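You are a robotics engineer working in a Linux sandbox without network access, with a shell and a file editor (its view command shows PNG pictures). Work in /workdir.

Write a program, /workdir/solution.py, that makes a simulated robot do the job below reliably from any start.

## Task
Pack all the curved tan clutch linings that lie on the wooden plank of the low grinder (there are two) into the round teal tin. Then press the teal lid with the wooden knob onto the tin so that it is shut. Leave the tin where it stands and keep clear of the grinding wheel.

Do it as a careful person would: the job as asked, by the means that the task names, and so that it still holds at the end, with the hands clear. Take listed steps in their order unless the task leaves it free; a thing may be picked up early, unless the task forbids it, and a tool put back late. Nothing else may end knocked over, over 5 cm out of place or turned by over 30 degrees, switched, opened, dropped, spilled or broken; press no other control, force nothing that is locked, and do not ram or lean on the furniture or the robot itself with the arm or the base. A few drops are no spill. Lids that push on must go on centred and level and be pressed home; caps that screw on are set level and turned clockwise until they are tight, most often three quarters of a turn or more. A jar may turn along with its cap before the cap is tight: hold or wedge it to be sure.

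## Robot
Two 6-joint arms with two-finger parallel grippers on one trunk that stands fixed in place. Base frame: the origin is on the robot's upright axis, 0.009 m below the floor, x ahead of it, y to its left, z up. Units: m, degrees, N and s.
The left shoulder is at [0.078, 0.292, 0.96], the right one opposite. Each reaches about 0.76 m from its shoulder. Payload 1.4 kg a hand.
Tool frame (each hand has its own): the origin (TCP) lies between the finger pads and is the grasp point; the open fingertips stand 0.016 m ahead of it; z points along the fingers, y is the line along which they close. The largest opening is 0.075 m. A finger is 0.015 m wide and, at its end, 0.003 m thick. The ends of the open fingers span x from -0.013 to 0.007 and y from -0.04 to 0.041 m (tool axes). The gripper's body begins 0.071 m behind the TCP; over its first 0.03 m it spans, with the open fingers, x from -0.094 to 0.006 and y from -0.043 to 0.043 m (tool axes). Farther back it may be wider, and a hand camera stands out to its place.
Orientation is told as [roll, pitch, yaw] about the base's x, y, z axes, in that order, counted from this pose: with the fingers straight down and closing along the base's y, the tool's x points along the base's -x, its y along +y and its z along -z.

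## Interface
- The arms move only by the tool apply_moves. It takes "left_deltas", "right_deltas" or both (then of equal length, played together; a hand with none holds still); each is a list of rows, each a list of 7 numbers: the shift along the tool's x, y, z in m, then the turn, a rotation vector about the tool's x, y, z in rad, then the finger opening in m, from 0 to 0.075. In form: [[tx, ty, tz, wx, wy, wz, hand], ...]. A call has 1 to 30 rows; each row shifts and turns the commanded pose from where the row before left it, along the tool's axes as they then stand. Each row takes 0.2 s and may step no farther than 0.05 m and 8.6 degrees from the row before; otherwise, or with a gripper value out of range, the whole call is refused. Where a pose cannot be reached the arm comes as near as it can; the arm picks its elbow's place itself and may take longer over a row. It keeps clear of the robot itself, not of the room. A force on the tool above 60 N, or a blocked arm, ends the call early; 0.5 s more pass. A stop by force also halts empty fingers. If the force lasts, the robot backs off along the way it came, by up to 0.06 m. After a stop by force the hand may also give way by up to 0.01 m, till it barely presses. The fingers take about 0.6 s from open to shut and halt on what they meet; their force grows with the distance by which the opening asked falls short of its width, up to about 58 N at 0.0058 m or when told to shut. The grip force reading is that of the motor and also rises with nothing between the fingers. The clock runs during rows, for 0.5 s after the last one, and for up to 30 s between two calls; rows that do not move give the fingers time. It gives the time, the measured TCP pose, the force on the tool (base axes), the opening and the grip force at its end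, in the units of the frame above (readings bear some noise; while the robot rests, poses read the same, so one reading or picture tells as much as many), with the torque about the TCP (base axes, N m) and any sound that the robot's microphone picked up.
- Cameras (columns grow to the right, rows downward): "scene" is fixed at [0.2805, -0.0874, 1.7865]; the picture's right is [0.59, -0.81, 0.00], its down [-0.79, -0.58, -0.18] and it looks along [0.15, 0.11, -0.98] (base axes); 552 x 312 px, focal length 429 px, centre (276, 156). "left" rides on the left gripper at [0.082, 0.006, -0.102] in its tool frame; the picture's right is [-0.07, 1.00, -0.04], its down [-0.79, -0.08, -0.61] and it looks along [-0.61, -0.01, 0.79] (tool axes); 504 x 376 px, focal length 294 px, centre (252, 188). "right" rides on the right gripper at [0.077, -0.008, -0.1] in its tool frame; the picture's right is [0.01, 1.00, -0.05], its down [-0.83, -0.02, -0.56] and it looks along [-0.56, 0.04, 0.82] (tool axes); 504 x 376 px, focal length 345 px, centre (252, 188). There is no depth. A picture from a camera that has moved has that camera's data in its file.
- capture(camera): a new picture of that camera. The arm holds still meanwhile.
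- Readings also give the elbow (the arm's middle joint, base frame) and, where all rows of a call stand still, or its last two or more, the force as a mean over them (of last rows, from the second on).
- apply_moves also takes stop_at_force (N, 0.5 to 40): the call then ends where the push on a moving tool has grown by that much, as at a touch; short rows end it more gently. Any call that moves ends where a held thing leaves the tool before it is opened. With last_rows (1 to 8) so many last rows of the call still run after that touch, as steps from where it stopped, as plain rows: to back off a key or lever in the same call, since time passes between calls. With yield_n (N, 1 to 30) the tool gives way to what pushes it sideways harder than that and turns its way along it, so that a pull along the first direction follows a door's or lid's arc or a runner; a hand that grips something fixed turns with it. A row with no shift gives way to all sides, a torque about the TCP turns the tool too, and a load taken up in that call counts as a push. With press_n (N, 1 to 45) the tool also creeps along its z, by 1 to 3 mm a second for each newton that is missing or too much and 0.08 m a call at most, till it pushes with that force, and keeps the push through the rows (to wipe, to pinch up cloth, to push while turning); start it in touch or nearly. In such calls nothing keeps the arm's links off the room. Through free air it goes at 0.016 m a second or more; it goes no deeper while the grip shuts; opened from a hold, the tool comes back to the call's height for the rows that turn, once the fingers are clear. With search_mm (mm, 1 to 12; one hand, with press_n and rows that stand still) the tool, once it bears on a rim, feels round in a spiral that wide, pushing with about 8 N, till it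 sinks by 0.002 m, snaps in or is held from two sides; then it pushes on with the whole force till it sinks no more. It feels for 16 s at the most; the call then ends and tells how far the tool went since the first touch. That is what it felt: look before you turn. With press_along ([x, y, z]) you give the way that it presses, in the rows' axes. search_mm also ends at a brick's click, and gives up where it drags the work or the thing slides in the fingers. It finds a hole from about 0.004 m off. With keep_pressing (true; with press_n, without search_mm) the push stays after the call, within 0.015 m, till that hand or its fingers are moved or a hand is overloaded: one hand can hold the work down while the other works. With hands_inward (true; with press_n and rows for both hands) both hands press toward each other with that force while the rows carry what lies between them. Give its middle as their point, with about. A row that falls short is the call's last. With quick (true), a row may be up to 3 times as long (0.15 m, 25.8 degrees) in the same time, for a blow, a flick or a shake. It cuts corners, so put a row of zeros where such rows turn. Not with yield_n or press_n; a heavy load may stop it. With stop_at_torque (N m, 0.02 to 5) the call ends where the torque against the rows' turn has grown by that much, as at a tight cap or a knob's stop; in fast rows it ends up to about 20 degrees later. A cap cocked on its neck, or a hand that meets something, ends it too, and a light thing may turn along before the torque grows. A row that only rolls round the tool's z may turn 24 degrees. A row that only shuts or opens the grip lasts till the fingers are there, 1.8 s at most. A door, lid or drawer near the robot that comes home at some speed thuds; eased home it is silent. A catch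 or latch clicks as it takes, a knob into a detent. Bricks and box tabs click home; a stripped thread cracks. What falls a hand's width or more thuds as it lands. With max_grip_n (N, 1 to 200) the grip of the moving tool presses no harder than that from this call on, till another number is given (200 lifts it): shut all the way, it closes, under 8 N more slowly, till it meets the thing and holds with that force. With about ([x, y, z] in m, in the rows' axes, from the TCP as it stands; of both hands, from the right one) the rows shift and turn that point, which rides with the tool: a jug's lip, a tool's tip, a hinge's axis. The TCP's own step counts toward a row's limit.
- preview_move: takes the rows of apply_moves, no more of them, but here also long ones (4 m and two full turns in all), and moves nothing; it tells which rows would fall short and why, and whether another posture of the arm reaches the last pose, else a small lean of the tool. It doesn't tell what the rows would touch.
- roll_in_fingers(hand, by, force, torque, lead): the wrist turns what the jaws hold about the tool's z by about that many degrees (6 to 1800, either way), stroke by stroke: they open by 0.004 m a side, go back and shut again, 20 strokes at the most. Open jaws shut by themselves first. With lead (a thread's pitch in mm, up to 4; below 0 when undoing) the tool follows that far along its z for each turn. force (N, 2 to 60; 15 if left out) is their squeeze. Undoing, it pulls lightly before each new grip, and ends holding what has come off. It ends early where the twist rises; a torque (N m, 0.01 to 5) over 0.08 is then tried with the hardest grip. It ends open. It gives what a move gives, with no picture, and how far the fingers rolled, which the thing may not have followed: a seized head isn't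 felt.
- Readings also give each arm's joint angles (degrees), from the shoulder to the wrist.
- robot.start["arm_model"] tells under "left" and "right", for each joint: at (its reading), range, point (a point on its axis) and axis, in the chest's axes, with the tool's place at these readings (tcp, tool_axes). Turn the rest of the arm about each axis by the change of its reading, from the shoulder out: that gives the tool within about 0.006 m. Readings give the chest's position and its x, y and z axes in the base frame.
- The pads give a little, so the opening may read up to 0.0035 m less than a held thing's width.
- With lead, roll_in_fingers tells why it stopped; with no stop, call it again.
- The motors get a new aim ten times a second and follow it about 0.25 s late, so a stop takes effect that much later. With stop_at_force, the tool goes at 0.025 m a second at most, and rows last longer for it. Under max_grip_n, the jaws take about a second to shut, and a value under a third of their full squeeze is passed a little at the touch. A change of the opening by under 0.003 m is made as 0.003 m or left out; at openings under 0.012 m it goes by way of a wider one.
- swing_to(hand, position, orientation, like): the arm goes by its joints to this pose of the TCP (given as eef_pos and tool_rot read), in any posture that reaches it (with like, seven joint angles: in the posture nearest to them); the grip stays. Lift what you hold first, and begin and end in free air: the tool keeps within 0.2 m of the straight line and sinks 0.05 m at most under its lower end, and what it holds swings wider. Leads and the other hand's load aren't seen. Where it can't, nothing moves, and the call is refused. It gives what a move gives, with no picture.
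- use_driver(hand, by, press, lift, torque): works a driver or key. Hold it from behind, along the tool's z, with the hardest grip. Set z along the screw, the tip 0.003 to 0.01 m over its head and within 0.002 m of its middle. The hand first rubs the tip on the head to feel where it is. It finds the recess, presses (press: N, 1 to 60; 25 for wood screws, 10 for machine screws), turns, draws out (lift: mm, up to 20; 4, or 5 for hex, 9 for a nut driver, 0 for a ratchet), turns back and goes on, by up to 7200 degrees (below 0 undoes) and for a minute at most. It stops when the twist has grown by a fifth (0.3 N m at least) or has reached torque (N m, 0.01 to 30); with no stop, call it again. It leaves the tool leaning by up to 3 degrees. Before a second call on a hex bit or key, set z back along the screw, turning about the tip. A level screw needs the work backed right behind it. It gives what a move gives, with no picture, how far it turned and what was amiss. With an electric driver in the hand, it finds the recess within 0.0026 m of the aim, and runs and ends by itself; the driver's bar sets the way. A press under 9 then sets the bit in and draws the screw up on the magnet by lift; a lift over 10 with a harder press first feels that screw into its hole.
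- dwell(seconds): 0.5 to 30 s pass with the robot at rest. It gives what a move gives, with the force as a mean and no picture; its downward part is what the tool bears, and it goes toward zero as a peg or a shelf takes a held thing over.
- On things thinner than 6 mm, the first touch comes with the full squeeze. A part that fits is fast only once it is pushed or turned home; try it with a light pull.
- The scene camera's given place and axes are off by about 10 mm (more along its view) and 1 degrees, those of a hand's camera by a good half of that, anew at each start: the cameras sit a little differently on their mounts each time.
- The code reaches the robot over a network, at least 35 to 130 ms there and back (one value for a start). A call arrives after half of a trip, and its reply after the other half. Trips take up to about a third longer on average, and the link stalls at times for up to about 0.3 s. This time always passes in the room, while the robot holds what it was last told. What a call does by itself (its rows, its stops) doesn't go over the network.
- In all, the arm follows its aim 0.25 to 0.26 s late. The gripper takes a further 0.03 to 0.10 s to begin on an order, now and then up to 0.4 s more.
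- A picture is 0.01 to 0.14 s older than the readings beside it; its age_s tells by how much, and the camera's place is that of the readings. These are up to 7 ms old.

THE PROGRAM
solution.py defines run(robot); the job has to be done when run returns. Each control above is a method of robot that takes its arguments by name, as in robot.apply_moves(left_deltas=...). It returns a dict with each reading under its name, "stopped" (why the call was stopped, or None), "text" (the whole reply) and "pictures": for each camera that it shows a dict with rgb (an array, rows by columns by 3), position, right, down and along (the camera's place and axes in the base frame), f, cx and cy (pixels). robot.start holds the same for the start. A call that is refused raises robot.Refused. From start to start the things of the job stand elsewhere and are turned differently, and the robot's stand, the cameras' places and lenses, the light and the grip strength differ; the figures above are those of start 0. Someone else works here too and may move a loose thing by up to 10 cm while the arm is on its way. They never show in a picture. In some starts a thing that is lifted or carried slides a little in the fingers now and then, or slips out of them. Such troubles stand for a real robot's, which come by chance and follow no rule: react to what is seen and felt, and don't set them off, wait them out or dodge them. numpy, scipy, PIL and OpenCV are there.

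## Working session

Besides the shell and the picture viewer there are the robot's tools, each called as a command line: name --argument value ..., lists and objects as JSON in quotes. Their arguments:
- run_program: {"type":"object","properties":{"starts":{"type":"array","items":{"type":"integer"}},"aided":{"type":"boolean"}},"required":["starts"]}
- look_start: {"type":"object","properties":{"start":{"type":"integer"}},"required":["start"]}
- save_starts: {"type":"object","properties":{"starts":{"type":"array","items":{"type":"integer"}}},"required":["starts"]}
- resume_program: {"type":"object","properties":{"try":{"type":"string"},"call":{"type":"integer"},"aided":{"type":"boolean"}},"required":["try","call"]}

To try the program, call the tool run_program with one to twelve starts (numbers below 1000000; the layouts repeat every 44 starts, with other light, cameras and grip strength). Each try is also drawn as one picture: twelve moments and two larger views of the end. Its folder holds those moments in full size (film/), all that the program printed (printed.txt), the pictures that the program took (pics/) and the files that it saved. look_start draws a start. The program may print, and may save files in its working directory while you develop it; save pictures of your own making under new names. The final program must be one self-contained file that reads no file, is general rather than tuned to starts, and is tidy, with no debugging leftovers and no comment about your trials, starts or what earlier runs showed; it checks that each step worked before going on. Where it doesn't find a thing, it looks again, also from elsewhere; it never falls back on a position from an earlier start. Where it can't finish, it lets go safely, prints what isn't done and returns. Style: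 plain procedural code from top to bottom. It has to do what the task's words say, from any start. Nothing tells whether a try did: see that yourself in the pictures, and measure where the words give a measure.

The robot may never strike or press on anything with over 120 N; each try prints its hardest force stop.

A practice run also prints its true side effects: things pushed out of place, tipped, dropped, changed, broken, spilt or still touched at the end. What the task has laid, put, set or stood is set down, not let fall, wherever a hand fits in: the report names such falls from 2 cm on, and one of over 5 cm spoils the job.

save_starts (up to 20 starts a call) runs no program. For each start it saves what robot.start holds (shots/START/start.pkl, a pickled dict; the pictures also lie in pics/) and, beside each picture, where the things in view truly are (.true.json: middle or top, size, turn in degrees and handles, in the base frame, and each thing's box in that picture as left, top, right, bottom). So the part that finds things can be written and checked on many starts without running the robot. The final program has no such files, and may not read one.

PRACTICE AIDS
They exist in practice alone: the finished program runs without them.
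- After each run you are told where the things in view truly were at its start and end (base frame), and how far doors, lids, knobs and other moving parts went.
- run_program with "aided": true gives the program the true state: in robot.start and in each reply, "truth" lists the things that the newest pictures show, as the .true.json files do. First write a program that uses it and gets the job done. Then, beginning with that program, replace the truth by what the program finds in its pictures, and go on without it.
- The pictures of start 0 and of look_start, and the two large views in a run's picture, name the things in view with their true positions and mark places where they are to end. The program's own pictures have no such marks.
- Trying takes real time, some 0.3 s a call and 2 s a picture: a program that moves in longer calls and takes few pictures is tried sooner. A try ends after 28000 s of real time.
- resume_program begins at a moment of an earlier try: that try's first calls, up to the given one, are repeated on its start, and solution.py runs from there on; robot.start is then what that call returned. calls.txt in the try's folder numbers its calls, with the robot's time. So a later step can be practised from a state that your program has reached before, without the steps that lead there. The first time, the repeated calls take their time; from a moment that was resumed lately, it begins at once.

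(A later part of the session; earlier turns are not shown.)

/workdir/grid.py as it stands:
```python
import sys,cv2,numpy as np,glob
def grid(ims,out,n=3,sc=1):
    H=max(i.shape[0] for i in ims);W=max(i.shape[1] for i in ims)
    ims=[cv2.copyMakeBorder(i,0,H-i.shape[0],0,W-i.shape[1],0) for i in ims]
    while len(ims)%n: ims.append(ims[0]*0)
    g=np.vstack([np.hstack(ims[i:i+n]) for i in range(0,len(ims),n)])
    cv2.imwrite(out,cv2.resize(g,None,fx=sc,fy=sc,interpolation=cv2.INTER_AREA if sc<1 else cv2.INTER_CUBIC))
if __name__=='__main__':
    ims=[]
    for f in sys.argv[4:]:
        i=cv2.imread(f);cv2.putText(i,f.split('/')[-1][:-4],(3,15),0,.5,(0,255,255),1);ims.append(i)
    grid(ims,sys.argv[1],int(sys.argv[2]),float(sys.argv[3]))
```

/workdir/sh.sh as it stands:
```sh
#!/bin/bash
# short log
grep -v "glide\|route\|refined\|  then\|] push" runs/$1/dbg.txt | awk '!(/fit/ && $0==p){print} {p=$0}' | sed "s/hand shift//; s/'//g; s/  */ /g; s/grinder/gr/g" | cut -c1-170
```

run_program --starts '[21,7,20,4,19,31]' --aided true

```text
start 21: the program ran to its end; ended at 170 s after 89 calls; force stops 0; side effects: none; picture: runs/021_start21/film.png
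truly, at the start (base frame, m): clutch lining middle [0.58, -0.097, 0.549], turned -154.0 degrees; packing tin middle [0.536, -0.017, 0.567], turned -90.0 degrees; clutch lining middle [0.475, -0.065, 0.549], turned -70.0 degrees; low grinder wheel middle [0.693, -0.292, 0.667], turned to -0.0 degrees (shut 0.0, open 360.0); low grinder switch middle [0.65, -0.333, 0.58], turned to -12.0 degrees (shut -12.0, open 12.0)
truly, at the end (base frame, m): packing tin middle [0.536, -0.014, 0.567], turned -90.0 degrees; low grinder wheel middle [0.693, -0.292, 0.667], turned to -0.0 degrees (shut 0.0, open 360.0); low grinder switch middle [0.65, -0.333, 0.58], turned to -12.0 degrees (shut -12.0, open 12.0); lid middle [0.536, -0.014, 0.6], turned -90.0 degrees
truly, parts that move: low grinder wheel turns from 0 (shut) to 360 (open) degrees: -0 at the start, -0 to -0 on the way, -0 at the end; low grinder switch turns from -12 (shut) to 12 (open) degrees: -12 at the start, -12 to -12 on the way, -12 at the end; fan rotor turns from 0 (shut) to 360 (open) degrees: 0 at the start, 0 to 0 on the way, 0 at the end
Both linings are in the tin and its lid is pressed home.

start 7: the program ran to its end; ended at 177 s after 83 calls; force stops 0; side effects: none; picture: runs/021_start7/film.png
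truly, at the start (base frame, m): clutch lining middle [0.504, -0.12, 0.555], turned -151.0 degrees; packing tin middle [0.526, -0.03, 0.573], turned -94.0 degrees; clutch lining middle [0.449, -0.061, 0.555], turned -85.0 degrees; low grinder wheel middle [0.662, -0.317, 0.673], turned to -0.0 degrees (shut 0.0, open 360.0); low grinder switch middle [0.615, -0.354, 0.585], turned to -12.0 degrees (shut -12.0, open 12.0); lid middle [0.639, 0.002, 0.57], turned -94.0 degrees
truly, at the end (base frame, m): packing tin middle [0.526, -0.027, 0.573], turned -93.0 degrees; low grinder wheel middle [0.662, -0.317, 0.673], turned to -0.0 degrees (shut 0.0, open 360.0); low grinder switch middle [0.615, -0.354, 0.585], turned to -12.0 degrees (shut -12.0, open 12.0); lid middle [0.526, -0.027, 0.606], turned -94.0 degrees; fan rotor middle [0.146, -0.481, 0.533], turned to 0.0 degrees (shut 0.0, open 360.0)
truly, parts that move: low grinder wheel turns from 0 (shut) to 360 (open) degrees: -0 at the start, -0 to -0 on the way, -0 at the end; low grinder switch turns from -12 (shut) to 12 (open) degrees: -12 at the start, -12 to -12 on the way, -12 at the end; fan rotor turns from 0 (shut) to 360 (open) degrees: 0 at the start, 0 to 0 on the way, 0 at the end
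Both linings are in the tin and its lid is pressed home.

start 20: the program ran to its end; ended at 223 s after 100 calls; force stops 0; side effects: none; picture: runs/021_start20/film.png
truly, at the start (base frame, m): clutch lining middle [0.576, -0.1, 0.564], turned 74.0 degrees; packing tin middle [0.553, 0.002, 0.583], turned -89.0 degrees; clutch lining middle [0.486, -0.033, 0.564], turned -72.0 degrees; lid middle [0.662, 0.044, 0.579], turned -89.0 degrees; low grinder wheel middle [0.716, -0.27, 0.683], turned to -0.0 degrees (shut 0.0, open 360.0)
truly, at the end (base frame, m): packing tin middle [0.552, 0.002, 0.583], turned -89.0 degrees; fan rotor middle [0.218, -0.484, 0.543], turned to 0.0 degrees (shut 0.0, open 360.0); low grinder wheel middle [0.716, -0.27, 0.683], turned to -0.0 degrees (shut 0.0, open 360.0); low grinder switch middle [0.672, -0.312, 0.595], turned to -12.0 degrees (shut -12.0, open 12.0)
truly, parts that move: low grinder wheel turns from 0 (shut) to 360 (open) degrees: -0 at the start, -0 to -0 on the way, -0 at the end; fan rotor turns from 0 (shut) to 360 (open) degrees: 0 at the start, 0 to 0 on the way, 0 at the end; low grinder switch turns from -12 (shut) to 12 (open) degrees: -12 at the start, -12 to -12 on the way, -12 at the end
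Both linings are in the tin and its lid is pressed home.

start 4: the program ran to its end; ended at 165 s after 90 calls; force stops 0; side effects: none; picture: runs/021_start4/film.png
truly, at the start (base frame, m): clutch lining middle [0.535, -0.154, 0.554], turned 105.0 degrees; packing tin middle [0.558, -0.04, 0.573], turned -96.0 degrees; clutch lining middle [0.48, -0.071, 0.554], turned -86.0 degrees; low grinder wheel middle [0.685, -0.331, 0.673], turned to -0.0 degrees (shut 0.0, open 360.0); lid middle [0.671, -0.012, 0.57], turned -96.0 degrees; low grinder switch middle [0.637, -0.367, 0.585], turned to -12.0 degrees (shut -12.0, open 12.0)
truly, at the end (base frame, m): packing tin middle [0.558, -0.04, 0.573], turned -96.0 degrees; low grinder wheel middle [0.685, -0.331, 0.673], turned to -0.0 degrees (shut 0.0, open 360.0); fan rotor middle [0.165, -0.481, 0.533], turned to 0.0 degrees (shut 0.0, open 360.0); low grinder switch middle [0.637, -0.367, 0.585], turned to -12.0 degrees (shut -12.0, open 12.0); lid middle [0.558, -0.04, 0.606], turned -101.0 degrees
truly, parts that move: low grinder wheel turns from 0 (shut) to 360 (open) degrees: -0 at the start, -0 to -0 on the way, -0 at the end; low grinder switch turns from -12 (shut) to 12 (open) degrees: -12 at the start, -12 to -12 on the way, -12 at the end; fan rotor turns from 0 (shut) to 360 (open) degrees: 0 at the start, 0 to 0 on the way, 0 at the end
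Both linings are in the tin and its lid is pressed home.

start 19: the program ran to its end; ended at 310 s after 132 calls; force stops 0; side effects: none; picture: runs/021_start19/film.png
truly, at the start (base frame, m): clutch lining middle [0.509, -0.06, 0.553], turned -40.0 degrees; packing tin middle [0.486, 0.039, 0.571], turned -89.0 degrees; clutch lining middle [0.418, 0.003, 0.553], turned -67.0 degrees; low grinder wheel middle [0.646, -0.235, 0.672], turned to -0.0 degrees (shut 0.0, open 360.0); low grinder switch middle [0.602, -0.277, 0.584], turned to -12.0 degrees (shut -12.0, open 12.0); lid middle [0.596, 0.08, 0.568], turned -89.0 degrees
truly, at the end (base frame, m): packing tin middle [0.487, 0.039, 0.571], turned -89.0 degrees; low grinder wheel middle [0.646, -0.235, 0.672], turned to -0.0 degrees (shut 0.0, open 360.0); lid middle [0.487, 0.039, 0.604], turned -90.0 degrees; low grinder switch middle [0.602, -0.277, 0.584], turned to -12.0 degrees (shut -12.0, open 12.0)
truly, parts that move: low grinder wheel turns from 0 (shut) to 360 (open) degrees: -0 at the start, -0 to -0 on the way, -0 at the end; low grinder switch turns from -12 (shut) to 12 (open) degrees: -12 at the start, -12 to -12 on the way, -12 at the end
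Both linings are in the tin and its lid is pressed home.

start 31: the program ran to its end; ended at 285 s after 124 calls; force stops 0; side effects: none; picture: runs/021_start31/film.png
truly, at the start (base frame, m): clutch lining middle [0.53, -0.162, 0.566], turned -75.0 degrees; packing tin middle [0.544, -0.063, 0.585], turned -95.0 degrees; clutch lining middle [0.476, -0.092, 0.566], turned -78.0 degrees; low grinder wheel middle [0.674, -0.352, 0.685], turned to -0.0 degrees (shut 0.0, open 360.0); low grinder switch middle [0.626, -0.389, 0.597], turned to -12.0 degrees (shut -12.0, open 12.0); lid middle [0.657, -0.033, 0.582], turned -95.0 degrees
truly, at the end (base frame, m): clutch lining middle [0.543, -0.06, 0.576], turned -21.0 degrees; packing tin middle [0.544, -0.063, 0.585], turned -95.0 degrees; clutch lining middle [0.545, -0.059, 0.57], turned -138.0 degrees; low grinder wheel middle [0.674, -0.352, 0.685], turned to -0.0 degrees (shut 0.0, open 360.0); low grinder switch middle [0.626, -0.389, 0.597], turned to -12.0 degrees (shut -12.0, open 12.0); fan rotor middle [0.155, -0.508, 0.545], turned to 0.0 degrees (shut 0.0, open 360.0)
truly, parts that move: low grinder wheel turns from 0 (shut) to 360 (open) degrees: -0 at the start, -0 to -0 on the way, -0 at the end; low grinder switch turns from -12 (shut) to 12 (open) degrees: -12 at the start, -12 to -12 on the way, -12 at the end; fan rotor turns from 0 (shut) to 360 (open) degrees: 0 at the start, 0 to 0 on the way, 0 at the end
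Not done: the lid did not go home. 2 of 2 linings are packed and the tin is not shut.
```

```bash
cd /workdir; ./sh.sh 021_start31 | sed -n '/hold /,$p' | cut -c1-150
```

```text
[57 t=118] hold right [ 0.6515 0.9355 -0.0027 0.0063 -0.2015] -0.38
[59 t=124] look right [lid] [-0.3 -3.9 -3.2] lid:0.60/24/0.25
[64 t=128] look right [] [0. 0. 0.]
[68 t=141] look left [gr, lid, tin] [2.6 2.4 1.1] gr:0.81/26/0.10 tin:0.82/64/0.22 lid:0.92/66/0.17 rim:0.89/40/0.40
[68 t=141] fit [113. 31.3 -49.9] tilt [0. 0.]
[68 t=141] hold right [ 0.6564 0.9345 -0.0015 0.0062 -0.118 ] -0.40
[71 t=151] look right [lid] [ 1.1 -0.7 1. ] lid:0.46/26/0.48
[76 t=156] look right [] [0. 0. 0.]
[80 t=168] look left [gr, lid, tin] [2.3 1.9 3.5] gr:0.79/40/0.20 tin:0.84/64/0.21 lid:0.94/66/0.21 rim:0.82/40/0.60
[80 t=168] fit [112.8 31.3 -49.9] tilt [0. 0.]
[80 t=168] hold right [ 0.6558 0.9339 -0.0029 0.0061 -0.1053] -0.41
[83 t=180] look right [lid] [ 0.2 -0. 0.5] lid:0.50/24/0.35
[88 t=184] look right [] [0. 0. 0.]
[92 t=198] look left [gr, lid, tin] [ 0.1 0.2 -0.2] gr:0.80/40/0.19 tin:0.84/64/0.21 lid:0.93/66/0.20 rim:0.82/40/0.60
[92 t=198] fit [112.8 31.3 -49.9] tilt [0. 0.]
[92 t=198] hold right [ 0.653 0.9323 0.0005 0.0061 -0.1407] -0.40
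[95 t=210] look right [lid] [ 0.7 -1.2 0.3] lid:0.50/26/0.59
[100 t=214] look right [] [0. 0. 0.]
[104 t=228] look left [gr, lid, tin] [ 0.2 -0.1 0.4] gr:0.76/40/0.20 tin:0.84/64/0.20 lid:0.92/66/0.20 rim:0.80/40/0.40
[104 t=228] fit [112.8 31.3 -49.9] tilt [0. 0.]
[104 t=228] hold right [ 0.6545 0.9347 -0.0036 0.0062 -0.1825] -0.38
[107 t=239] look right [] [0. 0. 0.] lid:0.29/28/0.49
[111 t=251] look left [gr, lid, tin] [-0.1 0.4 -0.1] gr:0.76/31/0.21 tin:0.85/64/0.17 lid:0.94/66/0.19 rim:0.94/40/0.60
[111 t=251] fit [112.8 31.3 -49.9] tilt [0. 0.]
[111 t=251] hold right [ 0.6564 0.9346 0. 0.0061 -0.1993] -0.38
[114 t=264] look right [lid] [-0.1 -0.1 -0.1] lid:0.48/27/0.49
[119 t=268] look right [] [0. 0. 0.]
[123 t=280] look left [gr, lid, tin] [-0.1 0.1 -0.1] gr:0.80/25/0.03 tin:0.84/64/0.19 lid:0.93/66/0.18 rim:0.93/40/0.40
[123 t=280] fit [112.8 31.2 -49.9] tilt [0. 0.]
[124 t=285] end real 317 s
```

View /workdir/runs/021_start31/film.png

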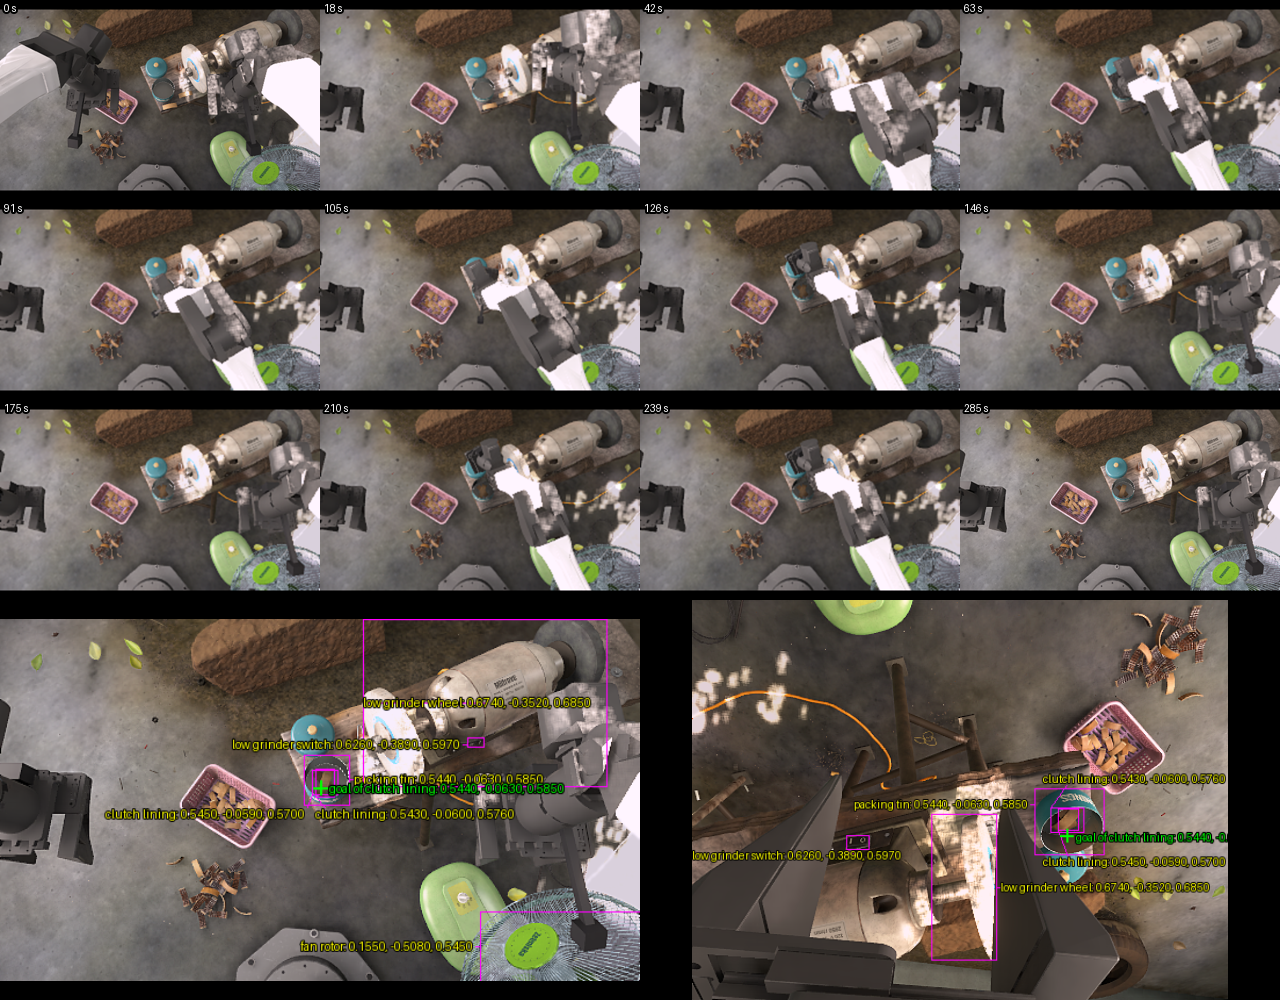

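```bash
cd /workdir && python3 grid.py g.jpg 3 0.9 runs/021_start31/v059_right.jpg runs/021_start31/v064_right.jpg runs/021_start31/v107_right.jpg; for s in 21 7 20 4 19; do echo == $s; ./sh.sh 021_start$s | grep -v "look\|peek\|] lining\|width" | cut -c1-110 | tr '\n' ';' | sed 's/ t=[0-9]*\]/]/g'; echo; done
```

```text
== 21
[15] pinch [-0.1305 -0.0666 2.9286] right 0.046 [-0.4141 0.6265 -0.1342 -0.0059 0.0016] 1.04;[24] lay [ 0.8036 0.4788 -0.0463 0.0015 -0.0003 0.0167] 1.66;[33] FILL 0.29;[37] pinch [-0.0474 0.006 1.4813] right 0.032 [-0.1173 1.2335 -0.1839 -0.0075 0.0011] 0.62;[45] lay [ 0.7557 0.5721 -0.1464 0.0023 0.0018 0.0341] 1.12;[58] FILL 0.30;[58] fit [109.9 41.2 -50.2] tilt [0. 0.];[58] hold left [-0.6015 0.9188 0.0002 0.0058 0.0005] 0.18;[70] fit [-5.2 3.9 22.3] tilt [-4.9 3.2];[75] fit [-5. 5. 11.9] tilt [-4.7 3.2];[75] STROKE;[78] fit [ 0.3 -0.2 -6.8] tilt [-0.4 -0. ];[79] press 5 moved [-4.8 2.7 -6.8] F [2.1, -0.6, 2.3];[80] press 10 moved [-7.7 3. -9.4] F [1.3, -1.0, 6.1];[81] HEARD snap;[81] press 15 moved [ -9.9 4.6 -13. ] F [-2.0, 0.3, 12.7];[82] HEARD pop;[83] HEARD snap;[88] fit [ 0.3 1.4 -14.2] tilt [-0.2 0.2];[89] end real 212 s;
== 7
[14] pinch [-0.1464 -0.0745 2.7561] right 0.046 [ 0.0336 0.5622 -0.0946 -0.0005 0.0005] 1.26;[22] lay [ 0.7914 0.4836 -0.0596 0.0005 0.0001 0.0148] 1.78;[32] FILL 0.21;[36] pinch [-0.0683 -0.0516 1.6054] right 0.046 [-0.0811 0.9487 -0.0878 0.0001 0.0002] 1.20;[44] lay [ 0.4989 0.7347 -0.0327 0.0011 0.0002 0.0243] 1.33;[54] FILL 0.22;[54] fit [112.3 33.3 -49.9] tilt [0. 0.];[54] hold left [-0.6165 0.9219 -0.0001 0.006 0.0017] 0.14;[66] fit [-2.9 5.1 20.6] tilt [-5.4 2.8];[70] fit [-4.9 1.7 13.8] tilt [-4.8 3.6];[70] STROKE;[73] fit [ 0.8 0.6 -7.5] tilt [-0.7 0.5];[74] press 5 moved [-4.4 2.4 -6.1] F [-1.8, 1.8, 4.2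];[75] HEARD snap;[75] press 10 moved [-5.9 3.7 -9.5] F [-0.2, -0.1, 6.5];[82] fit [ -0.2 0.5 -13. ] tilt [-0.6 -0.4];[83] end real 218 s;
== 20
[14] pinch [-0.1457 -0.0651 2.9061] right 0.032 [ 3.1478 -0.1375 0.1952 -0.002 0.0014] 0.99;[24] lay [ 0.3096 0.675 -0.0057 -0.0033 -0.0004 0.0321] 1.36;[34] FILL 0.00;[38] pinch [-0.04 -0.0267 2.2887] right 0.032 [-0.8298 0.9903 -0.2055 0.0071 0.0031] -0.34;[38] PUSH right 1 0.9 [-0.5596 0.799 -0.6174 0.02 -0.0223] 0.30;[51] pinch [-0.0645 -0.0595 2.3265] right 0.032 [-0.0399 0.288 -0.2106 0.003 0.0016] 1.02;[60] lay [ 0.8811 0.6307 -0.1325 -0.0004 -0.0017 0.0273] 1.20;[70] FILL 0.02;[70] fit [110. 43.4 -49.9] tilt [0. 0.];[70] hold left [-0.5535 0.9875 -0.0001 0.0058 0.0007] 0.12;[82] fit [-4.5 3.4 19.3] tilt [-5.1 2.5];[86] fit [-4.8 3.9 12.1] tilt [-5.1 3.2];[86] STROKE;[89] fit [ -0.4 -0.5 -10.2] tilt [-1.3 1.5];[90] press 5 moved [-1.9 1.1 -3.2] F [2.0, -0.7, 2.0];[91] press 10 moved [-3.9 1.1 -5.6] F [2.6, -0.4, 4.1];[92] HEARD snap;[92] press 15 moved [-7.4 2.8 -9. ] F [3.9, -2.0, 7.7];[99] fit [ -0.4 0.7 -12.8] tilt [-0.3 -0.7];[100] end real 291 s;
== 4
[14] pinch [-0.1447 -0.0762 2.7849] right 0.046 [-0.033 0.6437 -0.0999 -0.0012 0.0006] 1.24;[23] lay [ 0.4013 0.4807 0.0587 0.0012 -0.0005 0.0175] 1.41;[33] FILL 0.21;[37] pinch [-0.0446 -0.0608 2.9544] right 0.046 [-2.5753 1.0295 0.1563 -0.0019 0.0016] 0.82;[46] lay [0.1837 0.764 0.0694 0.0011 0.0009 0.026 ] 1.24;[57] FILL 0.28;[57] fit [113.6 30.3 -50. ] tilt [0. 0.];[57] hold left [-0.4764 1.1098 -0.0135 0.0084 -0.0863] -1.25;[72] fit [-7.6 4.1 20.6] tilt [-5.2 2.8];[77] fit [-3.9 2.5 13.6] tilt [-5.1 3.2];[77] STROKE;[80] fit [-1.9 -0.9 -8.1] tilt [0.2 1.2];[81] press 5 moved [-2.8 1.7 -4.7] F [-1.6, 0.0, 3.9];[82] HEARD snap;[82] press 10 moved [-5. 2.1 -7.7] F [0.2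, -0.4, 7.3];[89] fit [ -0.8 -0.3 -13.2] tilt [-0.4 -0.4];[90] end real 201 s;
== 19
[15] pinch [-0.1454 -0.0668 2.9635] right 0.032 [ 3.1942 0.3324 0.1938 -0.0001 0.0013] 1.03;[24] lay [ 0.2782 0.3943 0.0657 -0.0006 0.0006 0.0145] 1.58;[34] FILL 0.31;[39] pinch [-0.0428 -0.0236 0.2937] right 0.046 [ 0.5929 1.3354 0.1251 -0.0082 0.0007] 0.34;[39] PUSH right -1 0.5 [ 1.2139 0.9739 -0.1958 -0.02 0.0276] 0.63;[53] pinch [-0.0356 -0.0444 0.3832] right 0.046 [ 0.244 1.2468 0.0909 -0.0054 -0.0004] 1.05;[55] second search found tin;[66] pinch [-0.0508 -0.0265 0.5447] right 0.046 [ 0.404 1.3069 0.1029 -0.0061 0.0006] 0.69;[80] pinch [-0.069 -0.0189 1.1784] right 0.032 [ 0.0084 1.1943 0.0806 -0.0033 -0.0004] 0.84;[88] lay [0.5524 0.7416 0.0282 0.0015 0.0017 0.03 ] 1.15;[99] FILL 0.48;[99] fit [108.7 43.7 -49.8] tilt [0. 0.];[99] hold left [-0.5426 0.6836 0.0006 0.0062 0. ] 0.62;[115] fit [-5.5 5.6 21.7] tilt [-5.2 2.6];[119] fit [-6.3 3.1 12.5] tilt [-4.4 3. ];[119] STROKE;[122] fit [ 0.4 1.6 -11. ] tilt [0.1 0.1];[123] press 5 moved [-1.7 0.4 -3.7] F [-2.4, 2.7, 6.5];[124] HEARD snap;[124] press 10 moved [-3.3 0.7 -6.1] F [-0.7, 0.9, 9.0];[131] fit [ 0.1 1.2 -13.6] tilt [0.1 0.1];[132] end real 380 s;
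```

View /workdir/g.jpg

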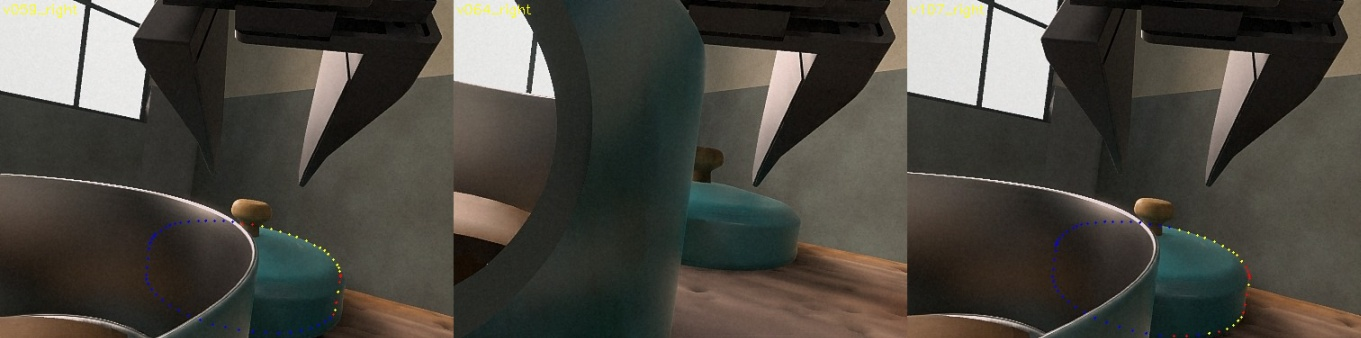

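```bash
cd /workdir && ./sh.sh 021_start19 | sed -n '/^\[39 /,/^\[88 /p' | cut -c1-150; ls runs/021_start19/*.jpg | xargs -n1 basename | tr '\n' ' '; python3 grid.py g.jpg 4 0.7 runs/021_start20/v034_right.jpg runs/021_start20/v070_right.jpg runs/021_start7/v054_right.jpg runs/021_start21/v058_right.jpg runs/021_start19/v055_right.jpg runs/021_start19/v057_right.jpg runs/021_start19/v068_right.jpg runs/021_start19/v070_right.jpg
```

```text
[39 t=84] look right [lid, tin] [-0.6 0.5 -0.6] tin:0.75/61/0.22 lid:1.00/53/0.20 rim:0.89/40/0.60
[39 t=84] lining [-0.0428 -0.0236 0.2937] 0.73
[39 t=84] pinch [-0.0428 -0.0236 0.2937] right 0.046 [ 0.5929 1.3354 0.1251 -0.0082 0.0007] 0.34
[39 t=84] PUSH right -1 0.5 [ 1.2139 0.9739 -0.1958 -0.02 0.0276] 0.63
[41 t=109] look right [gr, lid, tin] [0.8 4.9 2.3] gr:0.63/27/0.16 tin:0.59/61/0.52 lid:0.52/22/0.50 rim:0.18/31/1.11
[41 t=109] close look 0.35 of 0.46
[43 t=111] look right [tin] [-0.3 0.4 -0.1] tin:0.46/51/0.72
[43 t=111] close look 0.26 of 0.31
[46 t=115] peek
[46 t=115] look right [tin] [0.8 1. 1.1] tin:0.69/51/0.52 rim:0.31/24/1.01
[51 t=125] look right [gr, lid, tin] [-0.2 0.4 -0.6] gr:0.82/20/0.29 tin:0.68/64/0.20 lid:0.96/52/0.20 rim:0.78/40/0.40
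[53 t=132] look right [lid, tin] [ 0.8 -0.4 0.7] tin:0.66/64/0.20 lid:0.68/25/0.20 rim:0.96/40/0.39
[53 t=132] lining [-0.0356 -0.0444 0.3832] 0.71
[53 t=132] pinch [-0.0356 -0.0444 0.3832] right 0.046 [ 0.244 1.2468 0.0909 -0.0054 -0.0004] 1.05
[55 t=142] second search found tin
[55 t=142] look right [tin] [-6.5 -7.8 -9.3] tin:0.08/37/1.80 tin:0.50/37/0.31
[55 t=142] close look 0.16 of 0.29
[57 t=145] look right [] [0. 0. 0.] tin:0.39/36/0.33
[57 t=145] close look 0.13 of 0.25
[59 t=147] peek
[59 t=147] look right [] [0. 0. 0.]
[60 t=150] width 0.0
[64 t=160] look right [gr, lid, tin] [-1.3 1. -4.1] gr:0.60/40/0.21 tin:0.74/64/0.22 lid:0.92/32/0.24 rim:1.00/33/0.40
[66 t=167] look right [lid, tin] [ 0.1 -0. 0.1] tin:0.73/61/0.21 lid:1.00/53/0.19 rim:0.94/40/0.41
[66 t=167] lining [-0.0508 -0.0265 0.5447] 0.72
[66 t=167] pinch [-0.0508 -0.0265 0.5447] right 0.046 [ 0.404 1.3069 0.1029 -0.0061 0.0006] 0.69
[68 t=177] look right [tin] [-0.4 -0.5 -0.1] tin:0.34/50/0.57 rim:0.35/33/0.38
[68 t=177] close look 0.08 of 0.29
[70 t=180] look right [] [0. 0. 0.]
[70 t=180] close look 0.08 of 0.21
[72 t=181] peek
[72 t=181] look right [] [0. 0. 0.]
[73 t=185] width 0.0
[78 t=197] look right [lid, tin] [-0. 0.4 0.2] tin:0.71/57/0.30 lid:0.88/32/0.16 rim:1.00/28/0.30
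[80 t=201] look right [lid, tin] [ 0.2 -0.8 -0.4] tin:0.74/64/0.19 lid:0.83/51/0.19 rim:0.81/40/0.40
[80 t=201] lining [-0.069 -0.0189 1.1784] 0.75
[80 t=201] pinch [-0.069 -0.0189 1.1784] right 0.032 [ 0.0084 1.1943 0.0806 -0.0033 -0.0004] 0.84
[82 t=211] look right [tin] [5.5 1.2 3. ] tin:0.34/63/0.60 rim:0.49/34/0.58
[82 t=211] close look 0.36 of 0.42
[84 t=214] look right [] [0. 0. 0.] tin:0.23/54/0.41 rim:0.47/29/0.68
[84 t=214] close look 0.21 of 0.29
[86 t=216] peek
[86 t=216] look right [] [0. 0. 0.]
[87 t=218] width 0.0189
[88 t=218] peek
v007_left.jpg v009_left.jpg v012_right.jpg v015_right.jpg v018_right.jpg v020_right.jpg v022_right.jpg v024_right.jpg v026_right.jpg v028_right.jpg v034_right.jpg v036_right.jpg v039_right.jpg v041_right.jpg v043_right.jpg v046_right.jpg v051_right.jpg v053_right.jpg v055_right.jpg v057_right.jpg v059_right.jpg v064_right.jpg v066_right.jpg v068_right.jpg v070_right.jpg v072_right.jpg v078_right.jpg v080_right.jpg v082_right.jpg v084_right.jpg v086_right.jpg v088_right.jpg v092_right.jpg v094_right.jpg v099_right.jpg v103_left.jpg v105_left.jpg v114_left.jpg v115_right.jpg v118_left.jpg v119_right.jpg v121_left.jpg v122_right.jpg v131_right.jpg 
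```

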